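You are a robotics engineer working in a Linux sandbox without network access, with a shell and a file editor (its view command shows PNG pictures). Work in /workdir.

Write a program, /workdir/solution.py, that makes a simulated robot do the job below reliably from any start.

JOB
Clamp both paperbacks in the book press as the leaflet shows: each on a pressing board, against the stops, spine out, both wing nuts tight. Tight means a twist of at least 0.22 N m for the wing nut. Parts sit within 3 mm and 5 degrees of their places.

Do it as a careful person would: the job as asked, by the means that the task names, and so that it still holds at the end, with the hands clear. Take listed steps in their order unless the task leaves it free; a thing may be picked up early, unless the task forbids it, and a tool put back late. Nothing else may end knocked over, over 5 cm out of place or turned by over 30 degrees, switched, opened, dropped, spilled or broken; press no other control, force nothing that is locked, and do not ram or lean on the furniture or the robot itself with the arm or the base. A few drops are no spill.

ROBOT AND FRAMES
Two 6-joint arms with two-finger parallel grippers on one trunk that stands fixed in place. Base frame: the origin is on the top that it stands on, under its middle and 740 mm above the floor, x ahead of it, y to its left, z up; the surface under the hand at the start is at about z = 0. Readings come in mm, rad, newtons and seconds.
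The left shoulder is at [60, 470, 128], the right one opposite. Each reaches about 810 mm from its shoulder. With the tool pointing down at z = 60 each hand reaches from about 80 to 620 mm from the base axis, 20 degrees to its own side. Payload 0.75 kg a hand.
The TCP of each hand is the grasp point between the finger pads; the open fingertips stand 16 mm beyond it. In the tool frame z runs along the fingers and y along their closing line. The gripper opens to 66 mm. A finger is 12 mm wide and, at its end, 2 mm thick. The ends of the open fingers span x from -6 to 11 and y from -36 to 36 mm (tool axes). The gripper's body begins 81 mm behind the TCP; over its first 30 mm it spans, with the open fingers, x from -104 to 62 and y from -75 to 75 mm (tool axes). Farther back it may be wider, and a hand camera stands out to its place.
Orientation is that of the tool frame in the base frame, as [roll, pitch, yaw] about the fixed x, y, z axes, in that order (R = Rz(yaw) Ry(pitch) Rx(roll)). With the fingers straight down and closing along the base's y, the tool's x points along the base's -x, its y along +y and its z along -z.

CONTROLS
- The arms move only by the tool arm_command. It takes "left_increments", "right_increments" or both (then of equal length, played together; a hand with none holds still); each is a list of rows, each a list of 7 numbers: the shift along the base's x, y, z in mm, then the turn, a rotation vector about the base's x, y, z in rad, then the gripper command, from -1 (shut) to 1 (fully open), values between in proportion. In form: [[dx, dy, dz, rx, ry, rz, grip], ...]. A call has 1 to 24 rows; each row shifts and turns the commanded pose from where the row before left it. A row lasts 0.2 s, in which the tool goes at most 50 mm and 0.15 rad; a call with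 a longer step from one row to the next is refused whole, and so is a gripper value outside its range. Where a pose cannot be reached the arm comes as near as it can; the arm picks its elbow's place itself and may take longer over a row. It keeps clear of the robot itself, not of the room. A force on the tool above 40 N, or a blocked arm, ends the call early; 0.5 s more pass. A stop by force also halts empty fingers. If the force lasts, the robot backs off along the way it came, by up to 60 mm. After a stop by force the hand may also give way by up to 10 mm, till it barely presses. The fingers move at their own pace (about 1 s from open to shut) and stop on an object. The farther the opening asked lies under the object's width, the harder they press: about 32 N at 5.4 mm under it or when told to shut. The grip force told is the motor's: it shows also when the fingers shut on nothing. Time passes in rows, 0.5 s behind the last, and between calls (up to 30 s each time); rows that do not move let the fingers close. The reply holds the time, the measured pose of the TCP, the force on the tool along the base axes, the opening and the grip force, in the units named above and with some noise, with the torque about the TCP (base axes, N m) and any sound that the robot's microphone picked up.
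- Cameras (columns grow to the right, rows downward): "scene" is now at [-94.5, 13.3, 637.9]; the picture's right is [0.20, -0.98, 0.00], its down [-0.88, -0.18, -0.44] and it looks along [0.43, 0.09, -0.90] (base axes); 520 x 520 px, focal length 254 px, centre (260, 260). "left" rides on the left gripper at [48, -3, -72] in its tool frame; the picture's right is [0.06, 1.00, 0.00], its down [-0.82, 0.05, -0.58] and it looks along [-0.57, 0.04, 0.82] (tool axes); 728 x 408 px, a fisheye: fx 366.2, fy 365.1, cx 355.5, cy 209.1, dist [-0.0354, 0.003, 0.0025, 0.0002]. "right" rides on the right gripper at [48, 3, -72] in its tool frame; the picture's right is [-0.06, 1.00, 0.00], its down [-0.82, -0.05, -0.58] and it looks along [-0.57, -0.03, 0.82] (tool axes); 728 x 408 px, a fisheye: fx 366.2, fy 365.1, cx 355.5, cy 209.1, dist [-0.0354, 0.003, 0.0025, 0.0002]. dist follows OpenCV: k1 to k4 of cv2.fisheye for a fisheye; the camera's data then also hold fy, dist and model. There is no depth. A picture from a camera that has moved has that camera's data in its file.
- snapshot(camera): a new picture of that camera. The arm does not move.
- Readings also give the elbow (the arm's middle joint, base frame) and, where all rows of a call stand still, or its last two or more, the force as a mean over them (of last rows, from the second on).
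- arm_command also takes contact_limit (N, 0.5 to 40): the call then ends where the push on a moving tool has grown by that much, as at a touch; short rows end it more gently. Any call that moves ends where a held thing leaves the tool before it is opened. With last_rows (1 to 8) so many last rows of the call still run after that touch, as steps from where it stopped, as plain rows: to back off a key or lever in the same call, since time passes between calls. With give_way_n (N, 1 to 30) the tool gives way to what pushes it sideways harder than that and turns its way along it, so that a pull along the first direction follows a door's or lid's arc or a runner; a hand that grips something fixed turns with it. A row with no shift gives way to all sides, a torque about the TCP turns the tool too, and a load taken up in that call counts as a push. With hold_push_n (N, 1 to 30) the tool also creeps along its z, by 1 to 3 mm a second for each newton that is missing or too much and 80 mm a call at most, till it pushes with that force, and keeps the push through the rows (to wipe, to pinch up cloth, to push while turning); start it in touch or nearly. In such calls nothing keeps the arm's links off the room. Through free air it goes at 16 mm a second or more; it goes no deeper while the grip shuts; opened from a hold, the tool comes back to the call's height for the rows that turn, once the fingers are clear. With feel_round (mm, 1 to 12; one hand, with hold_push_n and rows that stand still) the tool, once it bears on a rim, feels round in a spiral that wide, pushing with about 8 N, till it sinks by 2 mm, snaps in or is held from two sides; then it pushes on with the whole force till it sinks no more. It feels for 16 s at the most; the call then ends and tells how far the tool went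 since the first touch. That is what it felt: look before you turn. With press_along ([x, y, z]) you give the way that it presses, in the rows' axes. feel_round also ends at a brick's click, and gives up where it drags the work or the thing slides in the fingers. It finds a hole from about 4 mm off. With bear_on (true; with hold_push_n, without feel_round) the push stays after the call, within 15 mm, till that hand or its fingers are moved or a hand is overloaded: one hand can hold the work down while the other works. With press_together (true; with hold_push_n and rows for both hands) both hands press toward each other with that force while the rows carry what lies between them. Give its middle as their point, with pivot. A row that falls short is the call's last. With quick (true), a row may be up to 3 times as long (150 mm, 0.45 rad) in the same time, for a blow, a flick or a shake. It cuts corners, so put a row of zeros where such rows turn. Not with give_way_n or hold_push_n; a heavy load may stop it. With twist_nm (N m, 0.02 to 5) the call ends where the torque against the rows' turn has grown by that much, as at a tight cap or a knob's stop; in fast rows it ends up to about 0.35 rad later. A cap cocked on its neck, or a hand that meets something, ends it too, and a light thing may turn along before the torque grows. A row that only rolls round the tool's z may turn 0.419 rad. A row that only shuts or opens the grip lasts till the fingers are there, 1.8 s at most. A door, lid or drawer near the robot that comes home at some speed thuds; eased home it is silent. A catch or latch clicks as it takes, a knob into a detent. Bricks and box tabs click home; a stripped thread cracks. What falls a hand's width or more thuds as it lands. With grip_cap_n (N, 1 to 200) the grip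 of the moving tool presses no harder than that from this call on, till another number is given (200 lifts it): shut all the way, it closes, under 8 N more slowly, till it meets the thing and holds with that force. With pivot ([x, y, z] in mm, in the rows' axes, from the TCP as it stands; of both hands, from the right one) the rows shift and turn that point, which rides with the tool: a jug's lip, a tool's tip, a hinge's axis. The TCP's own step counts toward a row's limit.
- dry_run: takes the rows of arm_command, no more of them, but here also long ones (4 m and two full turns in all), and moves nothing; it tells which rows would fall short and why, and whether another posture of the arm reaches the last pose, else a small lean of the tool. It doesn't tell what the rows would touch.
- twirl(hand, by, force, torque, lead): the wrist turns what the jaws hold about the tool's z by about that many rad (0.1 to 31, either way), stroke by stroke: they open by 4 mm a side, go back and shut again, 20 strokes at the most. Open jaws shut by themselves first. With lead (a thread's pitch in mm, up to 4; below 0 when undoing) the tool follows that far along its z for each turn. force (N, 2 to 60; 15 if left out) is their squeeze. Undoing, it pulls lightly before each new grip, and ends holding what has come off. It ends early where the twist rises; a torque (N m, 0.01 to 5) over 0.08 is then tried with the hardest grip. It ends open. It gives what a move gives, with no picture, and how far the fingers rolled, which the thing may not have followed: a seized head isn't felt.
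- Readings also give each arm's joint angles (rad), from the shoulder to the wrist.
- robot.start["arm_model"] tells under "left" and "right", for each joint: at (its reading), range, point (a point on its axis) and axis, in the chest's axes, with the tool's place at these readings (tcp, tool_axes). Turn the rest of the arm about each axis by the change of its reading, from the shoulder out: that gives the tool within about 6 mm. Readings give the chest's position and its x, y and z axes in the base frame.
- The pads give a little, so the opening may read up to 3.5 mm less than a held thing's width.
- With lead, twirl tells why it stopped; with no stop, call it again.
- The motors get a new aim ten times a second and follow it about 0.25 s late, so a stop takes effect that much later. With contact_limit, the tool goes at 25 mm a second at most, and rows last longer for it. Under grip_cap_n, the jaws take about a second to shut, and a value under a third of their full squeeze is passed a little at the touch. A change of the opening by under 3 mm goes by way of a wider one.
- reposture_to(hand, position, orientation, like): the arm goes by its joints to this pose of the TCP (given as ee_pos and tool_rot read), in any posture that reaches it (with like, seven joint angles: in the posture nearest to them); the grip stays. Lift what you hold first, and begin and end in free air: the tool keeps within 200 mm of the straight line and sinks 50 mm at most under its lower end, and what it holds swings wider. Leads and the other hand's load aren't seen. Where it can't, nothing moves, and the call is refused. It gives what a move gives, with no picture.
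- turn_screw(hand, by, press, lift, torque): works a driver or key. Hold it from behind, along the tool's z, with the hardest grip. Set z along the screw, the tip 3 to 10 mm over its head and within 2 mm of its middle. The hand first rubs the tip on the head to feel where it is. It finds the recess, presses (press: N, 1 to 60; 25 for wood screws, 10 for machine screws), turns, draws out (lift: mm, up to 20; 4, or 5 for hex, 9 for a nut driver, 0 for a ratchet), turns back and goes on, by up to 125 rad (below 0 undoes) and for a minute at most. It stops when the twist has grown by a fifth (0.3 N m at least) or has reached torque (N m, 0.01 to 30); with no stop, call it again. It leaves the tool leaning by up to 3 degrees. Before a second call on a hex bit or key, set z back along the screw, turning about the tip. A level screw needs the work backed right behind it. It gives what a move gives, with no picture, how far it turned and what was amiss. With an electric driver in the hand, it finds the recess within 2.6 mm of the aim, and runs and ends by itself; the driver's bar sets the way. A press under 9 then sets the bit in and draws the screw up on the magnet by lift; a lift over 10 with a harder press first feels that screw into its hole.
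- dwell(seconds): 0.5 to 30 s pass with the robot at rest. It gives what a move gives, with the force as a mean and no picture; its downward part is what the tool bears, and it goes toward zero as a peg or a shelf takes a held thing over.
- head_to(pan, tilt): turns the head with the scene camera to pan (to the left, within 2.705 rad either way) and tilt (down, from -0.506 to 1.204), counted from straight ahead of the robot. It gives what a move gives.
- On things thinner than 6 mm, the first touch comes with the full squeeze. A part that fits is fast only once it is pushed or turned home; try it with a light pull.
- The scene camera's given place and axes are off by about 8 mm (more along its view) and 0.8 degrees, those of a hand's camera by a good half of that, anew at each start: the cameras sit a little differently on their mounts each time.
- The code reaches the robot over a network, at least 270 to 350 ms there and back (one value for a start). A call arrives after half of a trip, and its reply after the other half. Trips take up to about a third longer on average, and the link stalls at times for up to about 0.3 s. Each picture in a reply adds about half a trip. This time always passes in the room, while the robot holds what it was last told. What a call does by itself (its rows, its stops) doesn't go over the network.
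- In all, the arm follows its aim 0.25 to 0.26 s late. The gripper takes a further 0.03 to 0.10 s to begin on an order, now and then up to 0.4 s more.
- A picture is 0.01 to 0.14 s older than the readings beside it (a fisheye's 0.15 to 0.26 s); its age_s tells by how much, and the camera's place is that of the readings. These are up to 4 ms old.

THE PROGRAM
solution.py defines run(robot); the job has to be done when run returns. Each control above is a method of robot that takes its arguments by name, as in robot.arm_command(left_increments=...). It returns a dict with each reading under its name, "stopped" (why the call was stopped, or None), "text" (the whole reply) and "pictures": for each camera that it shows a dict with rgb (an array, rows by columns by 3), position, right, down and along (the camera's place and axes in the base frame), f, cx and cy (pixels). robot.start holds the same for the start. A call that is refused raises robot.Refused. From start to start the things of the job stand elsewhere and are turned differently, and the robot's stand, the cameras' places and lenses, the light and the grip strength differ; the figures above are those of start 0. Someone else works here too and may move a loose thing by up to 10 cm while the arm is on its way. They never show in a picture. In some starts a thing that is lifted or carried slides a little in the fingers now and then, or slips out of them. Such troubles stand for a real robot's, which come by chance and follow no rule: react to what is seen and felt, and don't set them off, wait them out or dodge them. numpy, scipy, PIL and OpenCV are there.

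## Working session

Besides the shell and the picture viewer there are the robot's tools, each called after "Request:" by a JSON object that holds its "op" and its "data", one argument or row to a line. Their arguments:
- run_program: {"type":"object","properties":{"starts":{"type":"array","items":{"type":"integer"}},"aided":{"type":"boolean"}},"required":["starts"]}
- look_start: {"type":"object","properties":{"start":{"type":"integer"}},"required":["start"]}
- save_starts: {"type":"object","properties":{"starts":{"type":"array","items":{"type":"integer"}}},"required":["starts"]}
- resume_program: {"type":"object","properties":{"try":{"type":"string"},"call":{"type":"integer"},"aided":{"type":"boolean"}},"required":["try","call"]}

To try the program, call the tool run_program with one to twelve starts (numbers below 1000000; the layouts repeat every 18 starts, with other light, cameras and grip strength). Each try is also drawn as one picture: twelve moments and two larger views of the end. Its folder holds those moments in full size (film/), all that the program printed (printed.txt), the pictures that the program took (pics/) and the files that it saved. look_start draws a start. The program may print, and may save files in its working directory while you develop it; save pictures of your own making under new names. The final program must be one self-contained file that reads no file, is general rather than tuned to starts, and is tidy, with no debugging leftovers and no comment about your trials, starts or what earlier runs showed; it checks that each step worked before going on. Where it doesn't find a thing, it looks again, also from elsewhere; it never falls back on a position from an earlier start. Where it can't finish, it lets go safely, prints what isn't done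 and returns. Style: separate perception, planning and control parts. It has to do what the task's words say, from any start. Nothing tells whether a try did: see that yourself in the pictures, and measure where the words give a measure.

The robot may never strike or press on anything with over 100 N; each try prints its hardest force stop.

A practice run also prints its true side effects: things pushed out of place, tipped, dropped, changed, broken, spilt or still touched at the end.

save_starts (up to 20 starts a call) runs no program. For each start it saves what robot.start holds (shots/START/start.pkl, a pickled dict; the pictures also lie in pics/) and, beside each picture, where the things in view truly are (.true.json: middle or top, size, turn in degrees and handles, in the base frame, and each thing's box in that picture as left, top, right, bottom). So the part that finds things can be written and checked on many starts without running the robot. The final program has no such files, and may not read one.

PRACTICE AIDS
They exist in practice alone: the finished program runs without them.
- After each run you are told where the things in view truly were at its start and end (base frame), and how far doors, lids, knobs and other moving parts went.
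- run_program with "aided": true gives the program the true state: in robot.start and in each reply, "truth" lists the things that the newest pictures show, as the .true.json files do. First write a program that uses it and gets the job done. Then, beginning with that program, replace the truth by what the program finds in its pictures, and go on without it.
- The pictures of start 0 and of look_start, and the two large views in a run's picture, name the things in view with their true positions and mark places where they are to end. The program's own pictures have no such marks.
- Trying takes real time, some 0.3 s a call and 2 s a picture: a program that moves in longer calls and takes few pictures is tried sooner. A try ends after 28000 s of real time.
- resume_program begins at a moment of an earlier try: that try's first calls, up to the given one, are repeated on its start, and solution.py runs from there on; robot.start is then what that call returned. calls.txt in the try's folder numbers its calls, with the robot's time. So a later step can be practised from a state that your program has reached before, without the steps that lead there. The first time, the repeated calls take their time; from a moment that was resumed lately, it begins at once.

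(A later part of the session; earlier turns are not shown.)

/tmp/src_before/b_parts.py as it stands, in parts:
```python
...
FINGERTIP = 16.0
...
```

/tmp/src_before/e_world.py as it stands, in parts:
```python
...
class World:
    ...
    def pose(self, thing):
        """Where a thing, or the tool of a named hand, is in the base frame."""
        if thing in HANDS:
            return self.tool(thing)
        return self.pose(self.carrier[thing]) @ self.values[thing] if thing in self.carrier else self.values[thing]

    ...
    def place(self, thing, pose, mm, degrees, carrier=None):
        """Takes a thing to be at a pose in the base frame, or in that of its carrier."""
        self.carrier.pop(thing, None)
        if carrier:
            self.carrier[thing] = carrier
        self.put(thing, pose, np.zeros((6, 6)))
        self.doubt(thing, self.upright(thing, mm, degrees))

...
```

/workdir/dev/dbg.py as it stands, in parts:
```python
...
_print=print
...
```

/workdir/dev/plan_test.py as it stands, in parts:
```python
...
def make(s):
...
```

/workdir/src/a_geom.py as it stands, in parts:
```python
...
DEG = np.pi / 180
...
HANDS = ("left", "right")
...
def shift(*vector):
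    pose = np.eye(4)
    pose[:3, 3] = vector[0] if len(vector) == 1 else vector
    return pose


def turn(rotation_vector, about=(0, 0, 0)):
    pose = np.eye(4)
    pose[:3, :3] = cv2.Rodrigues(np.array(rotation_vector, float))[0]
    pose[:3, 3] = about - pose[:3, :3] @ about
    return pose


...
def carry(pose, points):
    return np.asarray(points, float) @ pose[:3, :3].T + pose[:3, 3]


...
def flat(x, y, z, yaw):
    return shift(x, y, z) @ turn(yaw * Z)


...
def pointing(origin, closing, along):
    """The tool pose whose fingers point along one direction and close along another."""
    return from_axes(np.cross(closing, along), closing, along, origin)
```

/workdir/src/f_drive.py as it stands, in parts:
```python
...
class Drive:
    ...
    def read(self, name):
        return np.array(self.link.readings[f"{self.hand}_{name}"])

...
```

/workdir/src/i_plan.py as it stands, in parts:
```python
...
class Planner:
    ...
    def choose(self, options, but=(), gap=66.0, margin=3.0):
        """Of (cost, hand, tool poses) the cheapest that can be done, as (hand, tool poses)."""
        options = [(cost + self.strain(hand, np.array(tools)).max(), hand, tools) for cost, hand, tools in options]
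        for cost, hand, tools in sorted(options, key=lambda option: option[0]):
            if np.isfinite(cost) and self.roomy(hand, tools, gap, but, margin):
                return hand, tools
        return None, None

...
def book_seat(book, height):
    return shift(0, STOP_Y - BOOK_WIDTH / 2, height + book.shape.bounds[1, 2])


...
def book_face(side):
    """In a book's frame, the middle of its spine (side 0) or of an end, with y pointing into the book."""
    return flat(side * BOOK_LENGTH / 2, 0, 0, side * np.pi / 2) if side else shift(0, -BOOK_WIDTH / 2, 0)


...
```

```bash
cd /workdir; for s in 22 23 35; do echo == $s; grep -E "STEP|PRINT|STOPPED|SOUND|PUSH|INSPECT|SEATED|in press" runs/025_start$s/log.txt | cut -c1-150 | head -70; done
```

```text
== 22
[  0] STEP 0 calibrate t 0.0 cpu 2
[ 31] STEP 1 fit_plate t 112.0 cpu 39
[ 46]    in press pressing board [ -1.6 -75.1 158.2  -0.2   0.1   0.2] holes [158.3 158. ]
[ 49]    in press pressing board [  0.6  75.3 163.3   0.9   0.   -0. ] holes [163.4 163.2]
[ 52]    in press pressing board [  0.3  -1.2 146.9   0.1   0.5  -0.3] holes [147.7 146. ]
[ 58]    in press pressing board [  0.8  -1.4 127.3  -0.2   1.3  -0. ] holes [129.4 125.2]
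[ 60]    in press pressing board [  1.   -1.1 124.4  -0.1   0.8  -0. ] holes [125.7 123.1]
[ 62]    in press pressing board [  0.9  -0.8 104.2   0.2   0.    0.2] holes [104.3 104.2]
[ 64]    in press pressing board [  1.   -1.1 101.7   0.    0.3   0.1] holes [102.1 101.2]
[ 66]    in press pressing board [  0.9  -1.  101.8   0.4   0.4   0.1] holes [102.4 101.2]
[ 68]    in press pressing board [  1.   -1.1 101.5   0.3   0.4   0.1] holes [102.1 100.8]
[ 70]    in press pressing board [  1.   -0.8 101.5   0.3   0.3   0.2] holes [102.  100.9]
[ 72]    in press pressing board [  1.   -0.7 101.6   0.2   0.3   0.3] holes [102.2 101.1]
[ 74]    in press pressing board [  0.8  -1.4 101.4   0.4   0.4   0. ] holes [102.  100.8]
[ 76]    in press pressing board [  1.1  -1.1 101.4   0.6   0.3  -0. ] holes [101.9 100.9]
[ 78]    in press pressing board [  0.8  -1.  101.9   0.4   0.4   0.2] holes [102.5 101.3]
[ 78] PRINT Trouble: the pressing board sticks on the studs.
[ 80]    in press pressing board [  1.   -1.  101.5   0.5   0.4   0.2] holes [102.1 100.8]
[ 83]    in press pressing board [  1.   -0.6 101.5   0.4   0.4   0.2] holes [102.1 100.9]
[ 85]    in press pressing board [  0.9  -1.  101.5   0.2   0.3   0. ] holes [102.  101.1]
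[ 87]    in press pressing board [  0.9  -0.5 101.2   0.3   0.3   0.1] holes [101.7 100.7]
[ 89]    in press pressing board [  1.   -0.6 101.5   0.1   0.3   0.1] holes [102. 101.]
[ 91]    in press pressing board [  0.9  -0.2 101.5  -0.    0.4   0.4] holes [102.  100.9]
[ 93]    in press pressing board [  1.   -0.4 101.5  -0.    0.3   0.2] holes [102.  100.9]
[ 95]    in press pressing board [  1.   -1.  101.5   0.3   0.3  -0.1] holes [102.  101.1]
[ 97]    in press pressing board [  1.   -0.5 101.6   0.4   0.3   0.1] holes [102.  101.1]
[ 97] PRINT Trouble: the pressing board sticks on the studs.
[ 99]    in press pressing board [  1.   -0.5 101.4   0.4   0.3   0.2] holes [101.9 100.9]
[104] PRINT Trouble: no hand can bring the pressing board to its place.
[110] PRINT Trouble: no hand can bring the pressing board to its place.
[118] SOUND ['heard: thud']
[119] STEP 2 park t 369.8 cpu 95
[119] PRINT Not done: put in the first board, put in the green paperback, put in the second board, put in the pink paperback, put on the platen, screw
== 23
[  0] STEP 0 calibrate t 0.0 cpu 2
[ 29] STEP 1 fit_plate t 106.2 cpu 38
[ 46]    in press pressing board [ -1.  -76.2 152.5  -0.2  -5.8  -0.1] holes [143.4 161.7]
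[ 49]    in press pressing board [  1.9   1.  144.7   0.3  -1.2   0.1] holes [142.8 146.7]
[ 55]    in press pressing board [  0.7  -1.1 125.2  -0.7  -0.8   0.1] holes [123.9 126.5]
[ 57]    in press pressing board [ -0.4   0.4 102.   -0.1  -0.5   0.2] holes [101.2 102.7]
[ 59]    in press pressing board [ -0.6  -0.3 101.6  -0.1  -0.5   0.2] holes [100.9 102.3]
[ 61]    in press pressing board [ -0.3   0.3 101.1   0.3  -0.6  -0.3] holes [100.2 102. ]
[ 63]    in press pressing board [ 1.5 -0.4 94.  -0.7  0.8 -0.2] holes [95.2 92.7]
[ 65]    in press pressing board [ 0.3  0.3 61.6 -0.1  0.2  0.1] holes [61.9 61.3]
[ 67]    in press pressing board [ 0.2  1.1 57.6  0.1  0.1 -0. ] holes [57.8 57.5]
[ 71] INSPECT pressing board True [-0.3  0.8 50.9  0.2 -0.1  0. ]
[ 71] STEP 2 seat_book t 213.7 cpu 57
[114]    in press green paperback [  2.5 -66.  184.2 -36.3   1.    0.3] 
[117]    in press green paperback [ -0.6 -28.1 130.6 -37.1  -0.3  -0.1] 
[122]    in press green paperback [ -0.2  -8.1 106.2 -36.6   0.3   0.2] 
[134] INSPECT green paperback True [ -4.  -20.8  68.4   0.4  -0.   -1.4]
[134] PUSH 0 [ -4.  -15.3  -1.4]
[142] INSPECT green paperback True [-3.7 -6.1 68.4  0.9 -0.1  0. ]
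[142] PUSH -1.0 [-3.7 -0.6  0. ]
[142] PUSH 0 [-3.7 -0.6  0. ]
[149] INSPECT green paperback True [-3.8 -6.  68.4  0.9 -0.2 -0.1]
[149] PUSH -1.0 [-3.8 -0.5 -0.1]
[149] PUSH 0 [-3.8 -0.5 -0.1]
[156] INSPECT green paperback True [-3.8 -6.  68.5  0.9 -0.1 -0.1]
[156] PUSH -1.0 [-3.8 -0.5 -0.1]
[156] PUSH 0 [-3.8 -0.5 -0.1]
[163] INSPECT green paperback True [-3.6 -6.2 68.4  0.8 -0.   0.2]
[163] PUSH -1.0 [-3.6 -0.7  0.2]
[163] PRINT Trouble: the green paperback doesn't come to its place.
[167] PUSH 0 [-3.6 -0.7  0.2]
[173] INSPECT green paperback True [-3.7 -5.9 68.4  1.  -0.1 -0. ]
[173] PUSH -1.0 [-3.7 -0.4 -0. ]
[173] PUSH 0 [-3.7 -0.4 -0. ]
[180] INSPECT green paperback True [-3.6 -5.9 68.5  0.9 -0.  -0.1]
[180] PUSH -1.0 [-3.6 -0.4 -0.1]
[180] PUSH 0 [-3.6 -0.4 -0.1]
[188] INSPECT green paperback True [-3.7 -6.  68.3  0.9 -0.1  0. ]
[188] PUSH -1.0 [-3.7 -0.5  0. ]
[188] PUSH 0 [-3.7 -0.5  0. ]
[195] INSPECT green paperback True [-3.8 -6.  68.5  0.9 -0.1 -0.1]
[195] PUSH -1.0 [-3.8 -0.5 -0.1]
[195] PRINT Trouble: the green paperback doesn't come to its place.
[199] PUSH 0 [-3.8 -0.5 -0.1]
[207] INSPECT green paperback True [-3.8 -5.9 68.4  1.   0.  -0. ]
[207] PUSH -1.0 [-3.8 -0.4 -0. ]
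[207] PUSH 0 [-3.8 -0.4 -0. ]
[215] INSPECT green paperback True [-3.8 -6.1 68.4  1.   0.   0.1]
[215] PUSH -1.0 [-3.8 -0.6  0.1]
[215] PUSH 0 [-3.8 -0.6  0.1]
[222] INSPECT green paperback True [-3.7 -5.9 68.4  1.   0.   0. ]
[222] PUSH -1.0 [-3.7 -0.4  0. ]
[222] PUSH 0 [-3.7 -0.4  0. ]
[229] INSPECT green paperback True [-4.  -6.2 68.5  0.9 -0.2 -0.2]
[229] PUSH -1.0 [-4.  -0.7 -0.2]
[229] PRINT Trouble: the green paperback doesn't come to its place.
[233] PUSH 0 [-4.  -0.7 -0.2]
[240] INSPECT green paperback True [-3.7 -5.9 68.4  1.   0.1  0. ]
[240] PUSH -1.0 [-3.7 -0.4  0. ]
[240] PUSH 0 [-3.7 -0.4  0. ]
[247] INSPECT green paperback True [-4.1 -6.5 68.7  0.8 -0.2 -0.2]
[247] PUSH -1.0 [-4.1 -1.  -0.2]
[247] PUSH 0 [-4.1 -1.  -0.2]
[254] INSPECT green paperback True [-3.7 -6.  68.4  1.  -0.1 -0.1]
[254] PUSH -1.0 [-3.7 -0.5 -0.1]
[254] PUSH 0 [-3.7 -0.5 -0.1]
[261] INSPECT green paperback True [-3.9 -6.  68.5  1.  -0.1 -0.2]
[261] PUSH -1.0 [-3.9 -0.5 -0.2]
[261] PRINT Trouble: the green paperback doesn't come to its place.
[265] STEP 3 park t 651.4 cpu 141
== 35
[  0] STEP 0 calibrate t 0.0 cpu 2
[ 28] STEP 1 fit_plate t 102.8 cpu 37
[ 43]    in press pressing board [  0.6  73.7 155.    0.4  -0.1 179.7] holes [154.6 155.4]
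[ 46]    in press pressing board [  0.5  -1.2 147.8   0.   -0.  179.8] holes [147.8 147.8]
[ 49]    in press pressing board [ -1.1   1.  124.3   1.9  -1.  179.9] holes [122.4 126.2]
[ 51]    in press pressing board [  -0.6    1.4  102.4    0.     0.3 -179.9] holes [102.5 102.4]
[ 53]    in press pressing board [ -1.    0.6  97.7   0.5  -0.2 179.8] holes [97.2 98.1]
[ 55]    in press pressing board [ -0.3   0.6  66.1   0.7  -0.1 179.9] holes [65.3 66.8]
[ 57]    in press pressing board [ -0.3   0.2  56.4  -0.1  -0.4 179.9] holes [56.5 56.2]
[ 61] INSPECT pressing board True [ -0.3   0.4  51.1   0.3   0.3 179.8]
[ 61] STEP 2 seat_book t 179.6 cpu 52
[ 75]    in press green paperback [  73.8 -141.3   87.1  -12.5  122.3 -123.3] 
[ 80]    in press green paperback [ -0.4 -65.8 181.1 -36.2  -0.3  -0.1] 
[ 83]    in press green paperback [  1.8 -27.8 132.  -37.1  -0.1  -0.1] 
[ 86]    in press green paperback [ -0.6  -9.  105.2 -37.3   0.1  -0.1] 
[ 99] INSPECT green paperback True [ -1.2 -23.7  69.4  -0.7   0.    1.3]
[ 99] PUSH 0 [ -1.2 -18.2   1.3]
[106] INSPECT green paperback True [ 3.9 -6.6 68.5  0.7  0.6  0.2]
[106] PUSH 1.0 [ 3.9 -1.1  0.2]
[106] PUSH 0 [ 3.9 -1.1  0.2]
[113] INSPECT green paperback True [ 4.1 -6.8 68.6  0.7  0.6  0.4]
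[113] PUSH 1.0 [ 4.1 -1.3  0.4]
[113] PUSH 0 [ 4.1 -1.3  0.4]
[121] INSPECT green paperback True [ 3.5 -7.2 68.7  0.6  0.3  0.2]
[121] PUSH 1.0 [ 3.5 -1.7  0.2]
[121] PUSH 0 [ 3.5 -1.7  0.2]
[128] INSPECT green paperback True [ 4.  -6.6 68.5  0.7  0.6  0.3]
[128] PUSH 1.0 [ 4.  -1.1  0.3]
[128] PRINT Trouble: the green paperback doesn't come to its place.
[132] PUSH 0 [ 4.  -1.1  0.3]
[139] INSPECT green paperback True [ 4.  -6.7 68.7  0.6  0.4  0.5]
[139] PUSH 1.0 [ 4.  -1.2  0.5]
[139] PUSH 0 [ 4.  -1.2  0.5]
[146] INSPECT green paperback True [ 3.9 -6.8 68.8  0.6  0.3  0.4]
[146] PUSH 1.0 [ 3.9 -1.3  0.4]
[146] PUSH 0 [ 3.9 -1.3  0.4]
[153] INSPECT green paperback True [ 3.6 -6.5 68.6  0.8  0.2  0.2]
[153] PUSH 1.0 [ 3.6 -1.   0.2]
[153] PUSH 0 [ 3.6 -1.   0.2]
[160] INSPECT green paperback True [ 4.4 -6.3 68.5  0.8  0.6  0.6]
[160] PUSH 1.0 [ 4.4 -0.8  0.6]
[160] PRINT Trouble: the green paperback doesn't come to its place.
[164] PUSH 0 [ 4.4 -0.8  0.6]
[172] INSPECT green paperback True [ 3.8 -6.8 68.8  0.6  0.3  0.2]
[172] PUSH 1.0 [ 3.8 -1.3  0.2]
[172] PUSH 0 [ 3.8 -1.3  0.2]
[179] INSPECT green paperback True [ 4.  -6.6 68.7  0.7  0.4  0.5]
[179] PUSH 1.0 [ 4.  -1.1  0.5]
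[179] PUSH 0 [ 4.  -1.1  0.5]
[186] INSPECT green paperback True [ 4.4 -6.5 68.5  0.8  0.6  0.7]
[186] PUSH 1.0 [ 4.4 -1.   0.7]
[186] PUSH 0 [ 4.4 -1.   0.7]
[193] INSPECT green paperback True [ 4.3 -6.5 68.6  0.8  0.5  0.7]
[193] PUSH 1.0 [ 4.3 -1.   0.7]
[193] PRINT Trouble: the green paperback doesn't come to its place.
[197] PUSH 0 [ 4.3 -1.   0.7]
[205] INSPECT green paperback True [ 4.2 -6.6 68.5  0.7  0.5  0.6]
[205] PUSH 1.0 [ 4.2 -1.1  0.6]
[205] PUSH 0 [ 4.2 -1.1  0.6]
[213] INSPECT green paperback True [ 3.5 -6.8 68.6  0.8  0.1  0.3]
[213] PUSH 1.0 [ 3.5 -1.3  0.3]
[213] PUSH 0 [ 3.5 -1.3  0.3]
[220] INSPECT green paperback True [ 3.7 -6.5 68.6  0.8  0.2  0.3]
[220] PUSH 1.0 [ 3.7 -1.   0.3]
[220] PUSH 0 [ 3.7 -1.   0.3]
[227] INSPECT green paperback True [ 4.  -6.8 68.7  0.7  0.4  0.4]
[227] PUSH 1.0 [ 4.  -1.3  0.4]
[227] PRINT Trouble: the green paperback doesn't come to its place.
[231] STEP 3 park t 551.0 cpu 124
[232] PRINT Not done: put in the green paperback, put in the second board, put in the pink paperback, put on the platen, screw on the first wing nut, 
```

```bash
cd /workdir; ls runs/025_start22 | grep -v ov_ | head -30; ls runs/025_start22/film | head -20; ls shots | head -30 | tr '\n' ' '
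```

```text
calls.txt
drive.pkl
film
film.png
log.txt
matches.pkl
pics
printed.txt
solution.py
step1.pkl
step2.pkl
00_0s.png
01_16s.png
02_61s.png
03_84s.png
04_111s.png
05_131s.png
06_163s.png
07_196s.png
08_237s.png
09_284s.png
10_325s.png
11_370s.png
0 1 10 11 12 13 14 15 16 17 2 3 4 5 6 7 8 9 
```

```bash
cd /workdir; cat > dev/q1.py <<'E'
exec(open('/workdir/dev/plan_test.py').read())
for s in range(18):
    j,bare=make(s);w=j.world;P=w.pose(j.press);out=[]
    for book,h in ((j.books[0],59),(j.books[1],88)):
        w.place(j.boards[0],flat(0,0,h-9),1,1,j.press);w.place(book,book_seat(book,h),1,1,j.press)
        for side in (-1,1):
            face=P@book_seat(book,h)@book_face(side);res=[]
            for flip in (1,-1):
                ok=[]
                for lean in (22,10,0,-10,-20,-30):
                    for hand in HANDS:
                        tool=turn(lean*DEG*X)@pointing(0*Z,-flip*X,-Z)
                        tool=shift(0*Z-carry(tool,(-3 if flip>0 else 7.5,0,FINGERTIP)))@tool
                        n,_=j.planner.choose([(0,hand,[face@shift(y*Y)@tool for y in (-11,0)])],[book])
                        if n: ok.append(lean);break
                    if ok: break
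                res.append(ok[0] if ok else None)
            out.append(res)
    _print(s,out)
E
python dev/q1.py 2>&1 | tail -20
```

```text
Traceback (most recent call last):
  File "/workdir/dev/q1.py", line 5, in <module>
    w.place(j.boards[0],flat(0,0,h-9),1,1,j.press);w.place(book,book_seat(book,h),1,1,j.press)
                        ~~~~^^^^^^^^^
TypeError: flat() missing 1 required positional argument: 'yaw'
```

```bash
cd /workdir; for d in runs/024_* runs/025_*; do echo == $d; grep -E "PUSH|INSPECT (green|pink)" $d/log.txt | awk '{$1="";print}' | sed 's/paperback//; s/INSPECT//; s/\] *//' | grep PUSH | head -12 | cut -c1-40 | tr '\n' '|'; echo; grep SEATED $d/log.txt | tr '\n' ' '; echo; done 2>&1 | cut -c1-420
```

```text
== runs/024_start18
 PUSH 0 [ 0.5 -15.4 -1.5| PUSH 0 [ 1.8 -14.8 -1.3|
[137] SEATED [ 0.  -0.3  0.3] [244] SEATED [ 1.1 -1.2  0.7] 
== runs/024_start19
 PUSH 0 [ 0.4 -14.4 -0.2| PUSH 0 [ -1.2 -19. 0.5|
[121] SEATED [0.3 0.  0.2] [206] SEATED [-0.8 -0.9  0.1] 
== runs/024_start20
 PUSH 0 [ 5.1 -17.9 1.2| PUSH 1.0 [6.2 0.5 0.1| PUSH 0 [-1. -0.8 0.3| PUSH 0 [ 1.1 -14.4 0.6|
[134] SEATED [-0.1  0.2 -0.2] [208] SEATED [ 1.2 -0.5 -0.3] 
== runs/024_start21
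 PUSH 0 [ -0.3 -14.8 -2.2| PUSH -1.0 [-1.7 -2.2 0.3| PUSH 0 [ 0.9 -2.9 0.2| PUSH 0 [ -2.3 -16.2 -1.1| PUSH -1.0 [-2.3 -1.7 0.3| PUSH 0 [ 0.7 -0.6 -0. |
[179] SEATED [ 1.4 -0.5  0.5] [296] SEATED [ 0.3 -1.   0.2] 
== runs/025_start22


== runs/025_start23
 PUSH 0 [ -4. -15.3 -1.4| PUSH -1.0 [-3.7 -0.6 0. | PUSH 0 [-3.7 -0.6 0. | PUSH -1.0 [-3.8 -0.5 -0.1| PUSH 0 [-3.8 -0.5 -0.1| PUSH -1.0 [-3.8 -0.5 -0.1| PUSH 0 [-3.8 -0.5 -0.1| PUSH -1.0 [-3.6 -0.7 0.2| PUSH 0 [-3.6 -0.7 0.2| PUSH -1.0 [-3.7 -0.4 -0. | PUSH 0 [-3.7 -0.4 -0. | PUSH -1.0 [-3.6 -0.4 -0.1|

== runs/025_start24
 PUSH 0 [ 1.2 -15.6 1. | PUSH 1.0 [ 3.1 -0.3 0. | PUSH 0 [-0.1 -0.6 -0.4| PUSH 0 [ -1.6 -13.7 1.2| PUSH -1.0 [-2. -1.6 -0.6| PUSH 0 [ 0.8 -0.3 0.5|
[179] SEATED [-0.4 -0.4 -0.3] [328] SEATED [ 0.3 -1.4 -0.3] 
== runs/025_start26
 PUSH 0 [ 0.4 -19. -0.6| PUSH 0 [ 7.6 -19.5 -2.1| PUSH 1.0 [ 7. -2.5 0.4| PUSH 0 [-0.1 -1.2 -0. |
[145] SEATED [-0.2 -1.4  1. ] [282] SEATED [ 0.6 -1.7  0.3] 
== runs/025_start27
 PUSH 0 [ -0.4 -18.8 -0.4| PUSH 0 [ 2.4 -20.4 -0.8|
[122] SEATED [-0.5 -0.4  0.1] [203] SEATED [-0.3 -1.5 -0.3] 
== runs/025_start29
 PUSH 0 [ -1. -14.5 -1.9| PUSH -1.0 [-2.1 -1. 0.2| PUSH 0 [ 1.2 -1.1 0.3| PUSH 1.0 [ 1.8 -0.7 0.4| PUSH 0 [-0.9 -0.5 -0.5| PUSH 0 [ -0.2 -16.2 -1. |
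[197] SEATED [ 0.8 -0.8  0.4] [307] SEATED [-0.6 -1.1  0.4] 
== runs/025_start30
 PUSH 0 [ -1.2 -13.2 -1.2| PUSH -1.0 [-1.7 -0.5 0.4| PUSH 0 [-0.2 -0.9 0.4| PUSH 0 [-1.1 -7. -2.6|
[157] SEATED [ 1.1 -0.5  0.2] [265] SEATED [-1.3 -0.8  0.3] 
== runs/025_start31
 PUSH 0 [ 3.2 -19. 0.8| PUSH 1.0 [ 3.4 -1.9 0. | PUSH 0 [ 1.5 -0.5 0.1| PUSH 1.0 [ 2.3 -0.7 0.2| PUSH 0 [ 1. -0.2 -0.1| PUSH 1.0 [ 1.7 -0.4 0.5| PUSH 0 [ 1.2 -0.1 -0.2| PUSH 1.0 [ 1.8 -0.7 0.4| PUSH 0 [ 0.8 -0.3 -0.2| PUSH 1.0 [ 2.1 -0.3 0.1| PUSH 0 [ 0.3 -0.1 -0.1| PUSH 0 [ -0.1 -19.1 -0. |
[233] SEATED [ 0.2 -0.7  0.1] [307] SEATED [ 1.5 -1.1  0. ] 
== runs/025_start32
 PUSH 0 [ 1.7 -12. 0.6| PUSH 0 [ 0. -20. 0.|
[146] SEATED [ 0.6 -0.8  0.4] [264] SEATED [ 0.9 -1.8  0.5] 
== runs/025_start34
 PUSH 0 [ 0.2 -11.7 0.5| PUSH 0 [ -3.9 -17.7 0.4| PUSH -1.0 [-4. -1.4 -0.4| PUSH 0 [-0.3 -0.5 0.3|
[179] SEATED [-0.1 -0.1 -0.2] [281] SEATED [-0.7 -1.5 -0.4] 
== runs/025_start35
 99PUSH 0 [ -1.2 -18.2 1.3]| PUSH 1.0 [ 3.9 -1.1 0.2| PUSH 0 [ 3.9 -1.1 0.2| PUSH 1.0 [ 4.1 -1.3 0.4| PUSH 0 [ 4.1 -1.3 0.4| PUSH 1.0 [ 3.5 -1.7 0.2| PUSH 0 [ 3.5 -1.7 0.2| PUSH 1.0 [ 4. -1.1 0.3| PUSH 0 [ 4. -1.1 0.3| PUSH 1.0 [ 4. -1.2 0.5| PUSH 0 [ 4. -1.2 0.5| PUSH 1.0 [ 3.9 -1.3 0.4|

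== runs/025_start38
 PUSH 0 [ 0.3 -15.4 0.3| PUSH 0 [ -0.7 -15.8 -0.1|
[117] SEATED [ 1.4  0.5 -0.6] [200] SEATED [ 0.6 -1.1 -0. ] 
```

```bash
cd /workdir; sed -i 's/flat(0,0,h-9)/flat(0,0,h-9,0)/' dev/q1.py; python dev/q1.py 2>&1 | tail -20
```

```text
0 [[22, 22], [22, 22], [22, 22], [22, 22]]
1 [[22, 22], [22, 22], [22, 22], [22, 22]]
2 [[22, 22], [22, 22], [22, 22], [22, 22]]
3 [[22, 10], [22, 22], [10, 10], [22, 22]]
4 [[22, 22], [22, 22], [22, 22], [22, 22]]
5 [[None, None], [22, 22], [-20, -20], [22, 22]]
6 [[22, 22], [22, 0], [22, 22], [22, 0]]
7 [[22, 22], [10, 10], [22, 22], [10, 10]]
8 [[None, 0], [22, 22], [-30, -10], [22, 22]]
9 [[22, 22], [22, 0], [22, 22], [22, -10]]
10 [[22, 22], [22, 22], [22, 22], [22, 22]]
11 [[10, 10], [22, 22], [10, 10], [22, 22]]
12 [[22, 10], [22, 22], [10, 10], [22, 22]]
13 [[22, 22], [22, 22], [22, 22], [22, 22]]
14 [[22, 22], [22, 22], [22, 22], [22, 22]]
15 [[22, 0], [22, 22], [22, 0], [22, 22]]
16 [[22, 22], [22, 22], [22, 22], [22, 22]]
17 [[22, 22], [None, None], [22, 22], [-30, -30]]
```

```bash
cd /workdir; grep -nE "^\[(24[0-9]|25[0-9]|26[0-4])\]" runs/025_start32/log.txt | cut -c1-210 | head -50; sed -n 245,256p runs/025_start32/calls.txt | cut -c1-260
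```

```text
252:[243]  see left pink paperback OK (38 0.89 0.70) chi 0 d [ 0.2 -0.1  0.1  0.1 -0.1 -0. ] at [198.2 133.6 133.7] yaw -172.4 up [  4.4 -33.8  46. ] held [ 2.  -2.3 -0.4 -0.5  0.1 -0.1]
253:[243]  see left press FAIL (0 0.00 0.00) chi 0 d [ 0. -0.  0.  0. -0.  0.] at [196.8 124.5  66.2] yaw -172.7 up [ 0.3  0.1 57.3] 
254:[243]  see left pressing board FAIL (0 0.00 0.00) chi 0 d [ 0.  0. -0.  0.  0.  0.] at [196.8 125.6  54.8] yaw -172.8 up [ 0.3  0.2 57.3] 
255:[243]  see left green paperback OK (34 0.91 0.77) chi 1 d [-0.  -0.6 -0.2 -0.   0.1 -0.2] at [195.4 130.8  68.1] yaw -172.6 up [ 0.   0.7 57.3] 
256:[243]  see left pressing board FAIL (29 1.00 0.01) chi 0 d [ 0.  -0.2  0.  -0.2 -0.  -0. ] at [196.1 125.6  83.5] yaw -172.7 up [ 0.1  0.7 57.3] 
257:[243] hold left at [195.5 167.7 159.6]  F [ 2.5 -2.1  3.2] T [ 0.15  0.08 -0.28] gap 16.6 31.1
258:[243]    in press pink paperback [ -2.3  -8.2 134.2 -36.5   0.3   0.6] 
259:[252] STOPPED arm_command stopped in row 2 (left hand): the force on the tool passed its limit at 54 N (the readings are from after the stop); the commanded pose is now the measured one
260:[252] PRINT Trouble: the left hand was stopped in row 2 (left hand): the force on the tool passed its limit at 54 N (the readings are from after the stop); the commanded pose is now the measured one.
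261:[252] CLEAR left at [192.4 176.4 115.5]  F [ 1.8 -1.2  4.9] T [ 0.11  0.13 -0.11] gap 64.3 0.0
262:[255] CLEAR right at [ 262.7 -498.   307.7]  F [0.1 0.6 0.4] T [ 0.03  0.   -0.02] gap 43.7 0.0
263:[256] PUSH 0 [  0. -20.   0.]
264:[259]  see left press OK (215 0.83 0.72) chi 4 d [ 0.8  0.1 -0.1 -0.5  0.1 -0.4] at [196.8 124.5  66.3] yaw -172.7 up [ 0.3  0.1 57.3] 
265:[259]  see left pressing board FAIL (5 0.60 0.42) chi 1 d [ 0.3 -0.3 -0.1  0.1  0.1 -0.2] at [196.8 125.7  54.8] yaw -172.8 up [ 0.3  0.2 57.3] 
266:[259]  see left green paperback OK (34 1.00 0.96) chi 2 d [-0.5 -0.   0.2 -0.1  0.  -0.1] at [195.4 130.8  68.2] yaw -172.6 up [-0.   0.6 57.3] 
267:[259]  see left pressing board FAIL (0 0.00 0.00) chi 0 d [-0.  0. -0.  0.  0.  0.] at [196.1 125.6  83.5] yaw -172.7 up [ 0.1  0.7 57.3] 
268:[259]  see left pink paperback OK (107 1.00 0.75) chi 3 d [ 1.9  6.6 -0.1  0.3  0.1 -1.3] at [192.6 143.1  96.2] yaw -174.0 up [ 0.2  0.3 57.3] 
269:[264]  see left pink paperback OK (111 0.99 0.74) chi 1 d [ 1.2 -1.2  0.6  0.2  0.1  0.3] at [195.1 131.   96.6] yaw -172.4 up [ 0.2  0.2 57.3] 
270:[264]  see left press OK (211 0.82 0.79) chi 4 d [ 0.1  0.8  0.3 -0.4  0.1 -0.2] at [196.8 124.6  66.3] yaw -172.7 up [ 0.3  0.1 57.3] 
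271:[264]  see left pressing board FAIL (19 0.89 0.16) chi 8 d [ 0.1 -1.  -0.1  0.2 -0.1  0. ] at [196.8 125.7  54.8] yaw -172.8 up [ 0.4  0.2 57.3] 
272:[264]  see left green paperback OK (71 0.99 0.90) chi 12 d [-0.  -0.5  0.3 -1.2 -0.1 -0.1] at [195.4 130.9  68.3] yaw -172.6 up [ 0.1  0.4 57.3] 
273:[264]  see left pressing board FAIL (3 1.00 0.73) chi 0 d [ 0.  -0.1 -0.1  0.   0.1 -0.1] at [196.1 125.6  83.7] yaw -172.7 up [ 0.1  0.6 57.3] 
274:[264] INSPECT pink paperback True [ 0.9 -7.3 96.3  0.5  0.   0.5]
275:[264] SEATED [ 0.9 -1.8  0.5]
276:[264] STEP 5 fit_plate t 682.1 cpu 134
277:[264] SAVED step5 call 264
278:[264] PLAN platen places 0 0.1s ('left', 'grasp', [13], 'final', array([197. , 124.6, 110.8,  -0. ,   0.3,   7.3]))
245 635.7 s arm_command
246 637.0 s arm_command
247 638.3 s arm_command
248 640.6 s arm_command
249 643.0 s arm_command
250 648.8 s arm_command
251 652.1 s arm_command
252 653.3 s arm_command
253 655.0 s arm_command
254 657.9 s arm_command
255 661.0 s arm_command
256 662.6 s arm_command
```

```bash
cd /workdir; grep -E "STEP|PRINT|STOPPED|SOUND|PLAN|hold|held|SCAN|CLEAR" runs/025_start34/log.txt | cut -c1-220 | awk 'NR>=1' | grep -n -B9 -A7 "left the tool" | head -90
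```

```text
19-[ 60] hold left at [365.7 235.5 113.8]  F [-5.7  2.6  8.2] T [ 0.23 -0.19  0.04] gap 39.8 26.9
20-[ 62]  see left pressing board OK (117 0.92 0.41) chi 0 d [-0.   0.  -1.  -0.1  0.8  0. ] at [348.9 147.5  97.4] yaw -100.6 up [ 0.9 -1.1 57.3] held [ -4.5   0.1 -26.6   0.3  16.6   0. ]
21-[ 62] hold left at [365.7 237.  105.8]  F [-1.5  1.  -1.4] T [-0.05 -0.27  0.11] gap 39.8 27.5
22-[ 64]  see left pressing board OK (96 0.88 0.43) chi 0 d [ 0.2  0.  -0.1 -0.1 -0.1 -0. ] at [349.  145.7  67.1] yaw -100.7 up [ 0.6 -0.  57.3] held [ -4.3   0.1 -26.8   0.2  16.5  -0. ]
23-[ 64] hold left at [366.6 235.8  73.1]  F [ 3.3 -1.   4.3] T [ 0.21  0.29 -0.29] gap 39.8 27.0
24-[ 66]  see left pressing board OK (97 0.86 0.32) chi 0 d [-0.   0.  -0.  -0.1  0.  -0. ] at [350.1 145.   60.1] yaw -100.7 up [ 0.3  0.2 57.3] held [ -4.4   0.1 -26.8   0.2  16.6   0. ]
25-[ 66] hold left at [366.9 235.2  66.5]  F [2.  0.8 9.9] T [ 0.37  0.15 -0.17] gap 39.8 27.4
26-[ 70] STEP 2 seat_book t 209.6 cpu 57
27-[ 70] PLAN green paperback places 0 0.1s ('right', 'grasp', [8], 'final', array([336. , 148.1,  93.9, -22. ,  26.2, -98.1]))
28:[ 83] STOPPED arm_command stopped in row 9 (right hand): the held thing left the tool; the commanded pose is now the measured one
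29:[ 83] PRINT Trouble: the right hand was stopped in row 9 (right hand): the held thing left the tool; the commanded pose is now the measured one.
30-[ 83] CLEAR left at [265.7 496.4 304.6]  F [-0.3 -0.7  0.9] T [0.06 0.04 0.03] gap 55.7 0.0
31-[ 84] CLEAR right at [419.  -78.7 148.4]  F [ 0.  -0.6  0.7] T [0.12 0.08 0.01] gap 0.0 17.1
32-[ 92] SCAN [('press', [349, 145, 66], -101), ('press', [284, 474, 26], -101), ('pink ', [406, -132, 67], 180), ('plate', [271, -165, 44], 90), ('wing ', [474, -232, 27], -53), ('wing ', [360, -203, 16], 146), ('parts', [
33-[ 92] PLAN green paperback places 0 0.1s None
34-[ 94] SCAN [('press', [349, 145, 66], -101), ('press', [284, 473, 26], -101), ('pink ', [405, -132, 68], 180), ('plate', [271, -165, 44], 90), ('wing ', [473, -232, 27], -53), ('wing ', [362, -204, 13], 146), ('parts', [
35-[ 94] PLAN green paperback places 1138 0.6s ('right', 'grasp', [4], 'via', array([160. ,   0. ,  52.5, -90. ,  -0. ,  -0. ]))
36:[105] STOPPED arm_command stopped in row 9 (right hand): the held thing left the tool; the commanded pose is now the measured one
37:[105] PRINT Trouble: the right hand was stopped in row 9 (right hand): the held thing left the tool; the commanded pose is now the measured one.
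38-[105] CLEAR left at [266.  496.4 305.3]  F [0.5 0.  0.8] T [-0.01  0.01 -0.02] gap 55.7 0.0
39-[106] CLEAR right at [414.7 -79.6 140.5]  F [-0.8 -1.3 -0.3] T [ 0.14  0.07 -0.03] gap 0.2 21.0
40-[115] SCAN [('press', [349, 144, 66], -101), ('press', [283, 473, 27], -101), ('pink ', [404, -132, 69], 180), ('plate', [270, -166, 44], 90), ('wing ', [472, -232, 28], -53), ('wing ', [362, -205, 11], 146), ('parts', [
41-[115] PLAN green paperback places 0 0.1s None
42-[117] SCAN [('press', [349, 144, 66], -101), ('press', [283, 472, 28], -101), ('pink ', [404, -132, 69], 180), ('plate', [270, -166, 44], 90), ('wing ', [471, -232, 29], -53), ('wing ', [363, -205, 10], 146), ('parts', [
43-[117] PLAN green paperback places 1130 0.7s ('right', 'grasp', [4], 'via', array([160. ,   0. ,  52.5, -90. ,  -0. ,  -0. ]))
44-[129]  see right green paperback OK (36 0.97 0.31) chi 0 d [-0.   0.1  0.1 -0.1  0.   0.3] at [410.1 -82.1  89.1] yaw -179.5 up [  0.6 -57.3   1.9] held [ 0.7  0.9  0.1 -0.1  0.3  0.1]
--
143-[467]  see left parts holder OK (90 0.71 0.15) chi 1 d [ 0.4  0.   0.6  0.3 -0.2  0.2] at [ 358.6 -163.7   15.1] yaw -89.7 up [ 0.1  0.2 57.3] 
144-[471]  see left wing nut OK (123 0.65 0.33) (124 0.69 0.32) chi 1 d [ 0.   0.8  1.2 -0.8  0.8 -0.6] at [130.2 -23.   40.8] yaw -0.4 up [ 1.   0.  57.3] held [-0.1  0.2  1.2 -0.8  0.8 -0.6]
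145-[471] hold left at [130.2 -23.5  51.6]  F [ 0.1  1.5 -9. ] T [-0.4  -0.14  0.06] gap 41.8 26.6
146-[474]  see left wing nut OK (123 0.65 0.30) (125 0.74 0.32) chi 1 d [ 0.1 -0.2 -0.3  0.2 -0.4  0.1] at [364.9 232.4 193. ] yaw -71.2 up [-1.1  0.9 57.3] held [-0.   0.1  1.  -0.7  0.6 -0.6]
147-[474] hold left at [363.4 232.  203.6]  F [-10.4   6.5  -4. ] T [ 0.33  0.27 -0.01] gap 41.8 27.3
148-[477]  see left wing nut OK (123 0.67 0.31) (123 0.69 0.36) chi 0 d [ 0.  -0.  -0.  -0.1 -0.  -0. ] at [365.5 234.8 155.6] yaw -70.7 up [ 0.6 -0.  57.3] held [-0.   0.   1.  -0.7  0.5 -0.6]
149-[477] hold left at [365.7 234.6 167.2]  F [10.  -8.1  3. ] T [ 0.21  0.11 -0.09] gap 41.8 26.5
150-[481]  see left wing nut OK (123 0.67 0.35) (123 0.67 0.35) chi 2 d [-0.   0.1 -0.3 -1.7  0.2  0.3] at [364.  234.1 138.8] yaw -70.7 up [ 1.9  0.6 57.3] held [-0.1 -0.2  0.7 -2.3  0.7 -0.3]
151-[481] hold left at [364.  233.9 149.9]  F [ 5.  -3.   1.8] T [-0.13  0.    0.01] gap 41.8 27.4
152:[506] STOPPED arm_command stopped in row 3 (left hand): the held thing left the tool; the commanded pose is now the measured one
153-[565] STEP 8 tighten t 1474.5 cpu 293
154:[710] STOPPED arm_command stopped in row 4 (left hand): the held thing left the tool; the commanded pose is now the measured one
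155:[732] STOPPED arm_command stopped in row 3 (left hand): the held thing left the tool; the commanded pose is now the measured one
156:[746] STOPPED arm_command stopped in row 3 (left hand): the held thing left the tool; the commanded pose is now the measured one
157:[758] STOPPED arm_command stopped in row 3 (left hand): the held thing left the tool; the commanded pose is now the measured one
158-[774] STEP 9 park t 1863.0 cpu 325
159-[775] PRINT Both paperbacks are clamped.
```

```bash
cd /workdir; grep -E "STEP|PRINT|STOPPED|SOUND|PLAN|SCAN|CLEAR|EXAMINE" runs/025_start31/log.txt | cut -c1-260 | grep -B5 -A8 "no hand" | head -40; echo; grep -E "STEP|PRINT|STOPPED|SOUND|PLAN|SCAN|CLEAR|EXAMINE|parts holder|FAIL.*at" runs/025_start35/log.txt | grep -v "see.*press\b.*FAIL" | cut -c1-260 | head -20
```

```text
[483] SCAN [('press', [266, 149, 66], 38), ('parts', [360, -170, 15], -90), ('leafl', [642, 172, 133], -90)]
[485] SCAN [('press', [266, 149, 66], 38), ('parts', [359, -170, 15], -90), ('leafl', [650, 164, 133], -85)]
[487] SCAN [('press', [266, 149, 66], 38), ('parts', [359, -170, 15], -90), ('leafl', [642, 164, 133], -85)]
[490] EXAMINE [('wing ', [195, 94, 134], -3, np.float64(1.0)), ('wing ', [79, 7, 30], -92, np.float64(-0.44))]
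[490] PLAN wing nut places 3534 2.4s None
[490] PRINT Trouble: no hand can bring the wing nut to its place.
[490] CLEAR left at [385.7 228.3 259.8]  F [-12.7  10.   -6.8] T [0.23 0.13 0.06] gap 66.0 0.1
[493] CLEAR right at [ 261.4 -498.   303.9]  F [0.1 0.5 0.6] T [-0.03  0.03  0.02] gap 59.6 0.0
[494] PLAN wing nut places 0 0.2s None
[498] SCAN [('press', [266, 149, 66], 38), ('parts', [359, -170, 15], -90), ('leafl', [650, 164, 133], -85)]
[500] SCAN [('press', [266, 149, 66], 38), ('parts', [359, -170, 15], -90), ('leafl', [650, 164, 133], -85)]
[502] EXAMINE [('wing ', [195, 94, 134], -3, np.float64(1.0))]
[505] SCAN [('press', [265, 149, 66], 38), ('parts', [359, -170, 15], -90), ('leafl', [642, 172, 133], -90)]
[507] SCAN [('press', [265, 149, 66], 37), ('parts', [358, -170, 15], -90), ('leafl', [650, 164, 133], -85)]
[509] SCAN [('press', [265, 149, 66], 37), ('parts', [359, -170, 15], -90), ('leafl', [634, 164, 133], -90)]
[512] EXAMINE [('wing ', [195, 94, 134], -3, np.float64(1.0)), ('wing ', [68, -17, 6], -133, np.float64(-0.45))]
[512] PLAN wing nut places 3497 1.9s None
[512] PRINT Trouble: no hand can bring the wing nut to its place.
[512] CLEAR left at [383.2 224.2 262. ]  F [-4.3  3.  -0.3] T [0.12 0.23 0.02] gap 66.0 0.0
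[515] CLEAR right at [ 261.3 -497.8  303.6]  F [-0.4  0.   0.2] T [ 0.01  0.01 -0.02] gap 59.6 0.1
[516] PLAN wing nut places 0 0.1s None
[520] SCAN [('press', [265, 149, 66], 37), ('parts', [359, -170, 15], -90), ('leafl', [650, 164, 133], -85)]
[522] SCAN [('press', [265, 149, 66], 37), ('parts', [359, -170, 15], -90), ('leafl', [650, 164, 133], -85)]
[524] EXAMINE [('wing ', [195, 94, 134], -3, np.float64(1.0))]
[527] SCAN [('press', [265, 149, 66], 37), ('parts', [358, -170, 15], -90), ('leafl', [650, 172, 133], -85)]
[529] SCAN [('press', [265, 149, 66], 37), ('parts', [358, -170, 15], -90), ('leafl', [650, 164, 133], -85), ('wing ', [513, -217, 21], -29)]

[  0] STEP 0 calibrate t 0.0 cpu 2
[  8]  see scene parts holder OK (430 0.91 0.86) chi 1 d [-0.9 -3.3  3.  -0.2 -0.4 -0.3] at [ 363.7 -216.6   15. ] yaw -90.1 up [ 0.   0.  57.3] 
[  8] SCAN [('press', [372, 19, 65], -10), ('press', [287, 270, 25], 123), ('press', [386, 334, 25], -57), ('green', [417, -131, 59], 180), ('pink ', [425, -189, 54], -180), ('plate', [279, -219, 37], 89), ('wing ', [379, -277, 18], -92), ('wing ', [492, -266,
[ 28] STEP 1 fit_plate t 102.8 cpu 37
[ 28] PLAN pressing board places 0 0.0s ('left', 'grasp', [2], 'final', array([359. ,  14.5,  55.9,   0.1,   0.1, 169.9]))
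[ 61] STEP 2 seat_book t 179.6 cpu 52
[ 61] PLAN green paperback places 0 0.0s ('right', 'grasp', [3], 'final', array([357.5,   6.8,  98.5, -37. ,   3.4,  -9.7]))
[ 99]  see right pressing board FAIL (9 0.89 0.10) chi 7 d [-0.2 -0.1 -0.8  0.3 -0.6  0. ] at [359.3  15.2  54.3] yaw 169.7 up [ 0.1 -0.4 57.3] 
[101]  see right pressing board FAIL (2 0.50 0.00) chi 0 d [ 0.  -0.1  0.2 -0.1  0.2  0.1] at [359.4  15.2  54.3] yaw 169.7 up [ 0.1 -0.4 57.3] 
[101]  see right green paperback FAIL (108 0.99 0.78) chi 57 d [ 4.1  2.5 -0.3  1.1  0.1  0.2] at [354.2  -7.4  69. ] yaw -8.8 up [ 0.2  0.7 57.3] 
[106]  see right pressing board FAIL (0 0.00 0.00) chi 0 d [ 0. -0. -0.  0.  0.  0.] at [359.4  15.2  54.3] yaw 169.7 up [ 0.1 -0.4 57.3] 
[108]  see right pressing board FAIL (0 0.00 0.00) chi 0 d [0. 0. 0. 0. 0. 0.] at [359.4  15.2  54.3] yaw 169.7 up [ 0.1 -0.4 57.3] 
[113]  see right pressing board FAIL (0 0.00 0.00) chi 0 d [0. 0. 0. 0. 0. 0.] at [359.4  15.2  54.3] yaw 169.7 up [ 0.1 -0.4 57.3] 
[115]  see right pressing board FAIL (0 0.00 0.00) chi 0 d [-0. -0. -0.  0.  0.  0.] at [359.4  15.2  54.3] yaw 169.7 up [ 0.1 -0.4 57.3] 
[121]  see right pressing board FAIL (0 0.00 0.00) chi 0 d [ 0. -0. -0.  0. -0.  0.] at [359.5  15.3  54.3] yaw 169.7 up [ 0.1 -0.4 57.3] 
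[123]  see right pressing board FAIL (0 0.00 0.00) chi 0 d [-0.  0. -0.  0.  0.  0.] at [359.4  15.3  54.3] yaw 169.7 up [ 0.1 -0.4 57.3] 
[128]  see right pressing board FAIL (0 0.00 0.00) chi 0 d [0. 0. 0. 0. 0. 0.] at [359.4  15.3  54.3] yaw 169.7 up [ 0.1 -0.4 57.3] 
[128] PRINT Trouble: the green paperback doesn't come to its place.
[128] CLEAR left at [262.1 498.5 309.6]  F [ 0.6 -0.7 -0.3] T [ 0.01 -0.01  0.04] gap 55.2 0.1
[129] CLEAR right at [347.2 -76.3 127.8]  F [ 1.5  2.1 -7.9] T [ 0.26 -0.21 -0.07] gap 65.7 0.1
```

```bash
cd /workdir; grep -E "^\[ ?(7[0-9]|8[0-4]|9[4-9]|10[0-6]|11[7-9]|12[0-9]|13[0-2])\]" runs/025_start34/log.txt | grep -v "see scene" | cut -c1-230; sed -n 78,85p runs/025_start34/calls.txt; cat runs/025_start34/printed.txt | head; ls runs/025_start34/ov_00[789]* runs/025_start34/ov_01[0-2]*
```

```text
[ 70]  see left pressing board OK (170 0.99 0.46) chi 1 d [-1.8  0.4  0.6 -0.1  0.2  0.2] at [349.6 146.5  54.8] yaw -100.5 up [ 0.2 -0.  57.3] 
[ 70]  see left press OK (298 0.82 0.72) chi 3 d [-1.2 -0.3 -0.7 -0.1 -0.   0.1] at [349.2 145.5  66.5] yaw -100.7 up [ 0.1  0.2 57.3] 
[ 70] INSPECT pressing board True [-0.1  0.5 51.  -0.   0.1  0.1]
[ 70] STEP 2 seat_book t 209.6 cpu 57
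[ 70] SAVED step2 call 70
[ 70] PLAN green paperback places 0 0.1s ('right', 'grasp', [8], 'final', array([336. , 148.1,  93.9, -22. ,  26.2, -98.1]))
[ 74]  see right green paperback OK (56 0.98 0.79) chi 2 d [ 0.5  2.9  0.8  0.  -0.3  0.2] at [414.1 -78.9  63. ] yaw -179.7 up [  0.3 -57.3   0.9] 
[ 76]  see right green paperback OK (54 0.98 0.72) chi 2 d [ 1.   1.2  0.6 -0.  -0.   0.4] at [413.1 -79.2  63.5] yaw -179.8 up [  0.2 -57.3   0.8] 
[ 78]  see right green paperback OK (56 0.93 0.70) chi 0 d [-0.1  0.1 -0.1 -0.1  0.   0. ] at [413.2 -79.2  63.4] yaw -179.8 up [  0.2 -57.3   0.8] 
[ 83] STOPPED arm_command stopped in row 9 (right hand): the held thing left the tool; the commanded pose is now the measured one
[ 83] PRINT Trouble: the right hand was stopped in row 9 (right hand): the held thing left the tool; the commanded pose is now the measured one.
[ 83] CLEAR left at [265.7 496.4 304.6]  F [-0.3 -0.7  0.9] T [0.06 0.04 0.03] gap 55.7 0.0
[ 84] CLEAR right at [419.  -78.7 148.4]  F [ 0.  -0.6  0.7] T [0.12 0.08 0.01] gap 0.0 17.1
[ 94] SCAN [('press', [349, 145, 66], -101), ('press', [284, 473, 26], -101), ('pink ', [405, -132, 68], 180), ('plate', [271, -165, 44], 90), ('wing ', [473, -232, 27], -53), ('wing ', [362, -204, 13], 146), ('parts', [360, -164,
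[ 94] PLAN green paperback places 1138 0.6s ('right', 'grasp', [4], 'via', array([160. ,   0. ,  52.5, -90. ,  -0. ,  -0. ]))
[ 98]  see right green paperback OK (52 1.00 0.60) chi 0 d [ 1.9 -2.6 -0.3 -0.1  0.1  0.2] at [413.6 -78.7  63.7] yaw -179.3 up [  0.7 -57.3   0.3] 
[100]  see right green paperback OK (53 0.98 0.56) chi 3 d [ 0.6  1.6  0.7 -0.1  0.1  0.1] at [413.2 -79.1  63.6] yaw -179.3 up [  0.7 -57.3   0.3] 
[102]  see right green paperback OK (54 0.96 0.52) chi 3 d [ 1.1  1.  -0.2  0.  -0.1  0.1] at [412.6 -79.2  63.8] yaw -179.3 up [  0.7 -57.3   0.3] 
[105] STOPPED arm_command stopped in row 9 (right hand): the held thing left the tool; the commanded pose is now the measured one
[105] PRINT Trouble: the right hand was stopped in row 9 (right hand): the held thing left the tool; the commanded pose is now the measured one.
[105] CLEAR left at [266.  496.4 305.3]  F [0.5 0.  0.8] T [-0.01  0.01 -0.02] gap 55.7 0.0
[106] CLEAR right at [414.7 -79.6 140.5]  F [-0.8 -1.3 -0.3] T [ 0.14  0.07 -0.03] gap 0.2 21.0
[117] SCAN [('press', [349, 144, 66], -101), ('press', [283, 472, 28], -101), ('pink ', [404, -132, 69], 180), ('plate', [270, -166, 44], 90), ('wing ', [471, -232, 29], -53), ('wing ', [363, -205, 10], 146), ('parts', [359, -165,
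[117] PLAN green paperback places 1130 0.7s ('right', 'grasp', [4], 'via', array([160. ,   0. ,  52.5, -90. ,  -0. ,  -0. ]))
[121]  see right green paperback OK (52 1.00 0.62) chi 1 d [ 1.7 -2.3  0.6 -0.1  0.  -0. ] at [412.7 -80.5  64. ] yaw -179.7 up [  0.3 -57.3   0.8] 
[123]  see right green paperback OK (53 1.00 0.57) chi 1 d [ 0.6  0.3  0.2 -0.   0.   0.3] at [412.4 -80.6  64.1] yaw -179.7 up [  0.3 -57.3   0.8] 
[125]  see right green paperback OK (52 0.94 0.51) chi 2 d [-0.   1.2 -0.1  0.1 -0.  -0. ] at [412.4 -80.7  63.9] yaw -179.7 up [  0.3 -57.3   0.8] 
[129]  see right green paperback OK (36 0.97 0.31) chi 0 d [-0.   0.1  0.1 -0.1  0.   0.3] at [410.1 -82.1  89.1] yaw -179.5 up [  0.6 -57.3   1.9] held [ 0.7  0.9  0.1 -0.1  0.3  0.1]
[129] hold right at [413.4 -80.3 135.7]  F [ -0.3  -0.3 -11.9] T [ 0.35 -0.16  0.05] gap 19.5 26.6
78 230.4 s snapshot
79 233.1 s arm_command
80 234.4 s arm_command
81 235.8 s arm_command
82 237.2 s arm_command
83 240.3 s arm_command
84 242.0 s arm_command
85 243.7 s arm_command
Trouble: the right hand was stopped in row 9 (right hand): the held thing left the tool; the commanded pose is now the measured one.
Trouble: the right hand was stopped in row 9 (right hand): the held thing left the tool; the commanded pose is now the measured one.
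Both paperbacks are clamped.
runs/025_start34/ov_0070_left.jpg
runs/025_start34/ov_0074_right.jpg
runs/025_start34/ov_0076_right.jpg
runs/025_start34/ov_0078_right.jpg
runs/025_start34/ov_0092_scene.jpg
runs/025_start34/ov_0094_scene.jpg
runs/025_start34/ov_0098_right.jpg
runs/025_start34/ov_0100_right.jpg
runs/025_start34/ov_0102_right.jpg
runs/025_start34/ov_0115_scene.jpg
runs/025_start34/ov_0117_scene.jpg
runs/025_start34/ov_0121_right.jpg
runs/025_start34/ov_0123_right.jpg
runs/025_start34/ov_0125_right.jpg
runs/025_start34/ov_0129_right.jpg
```

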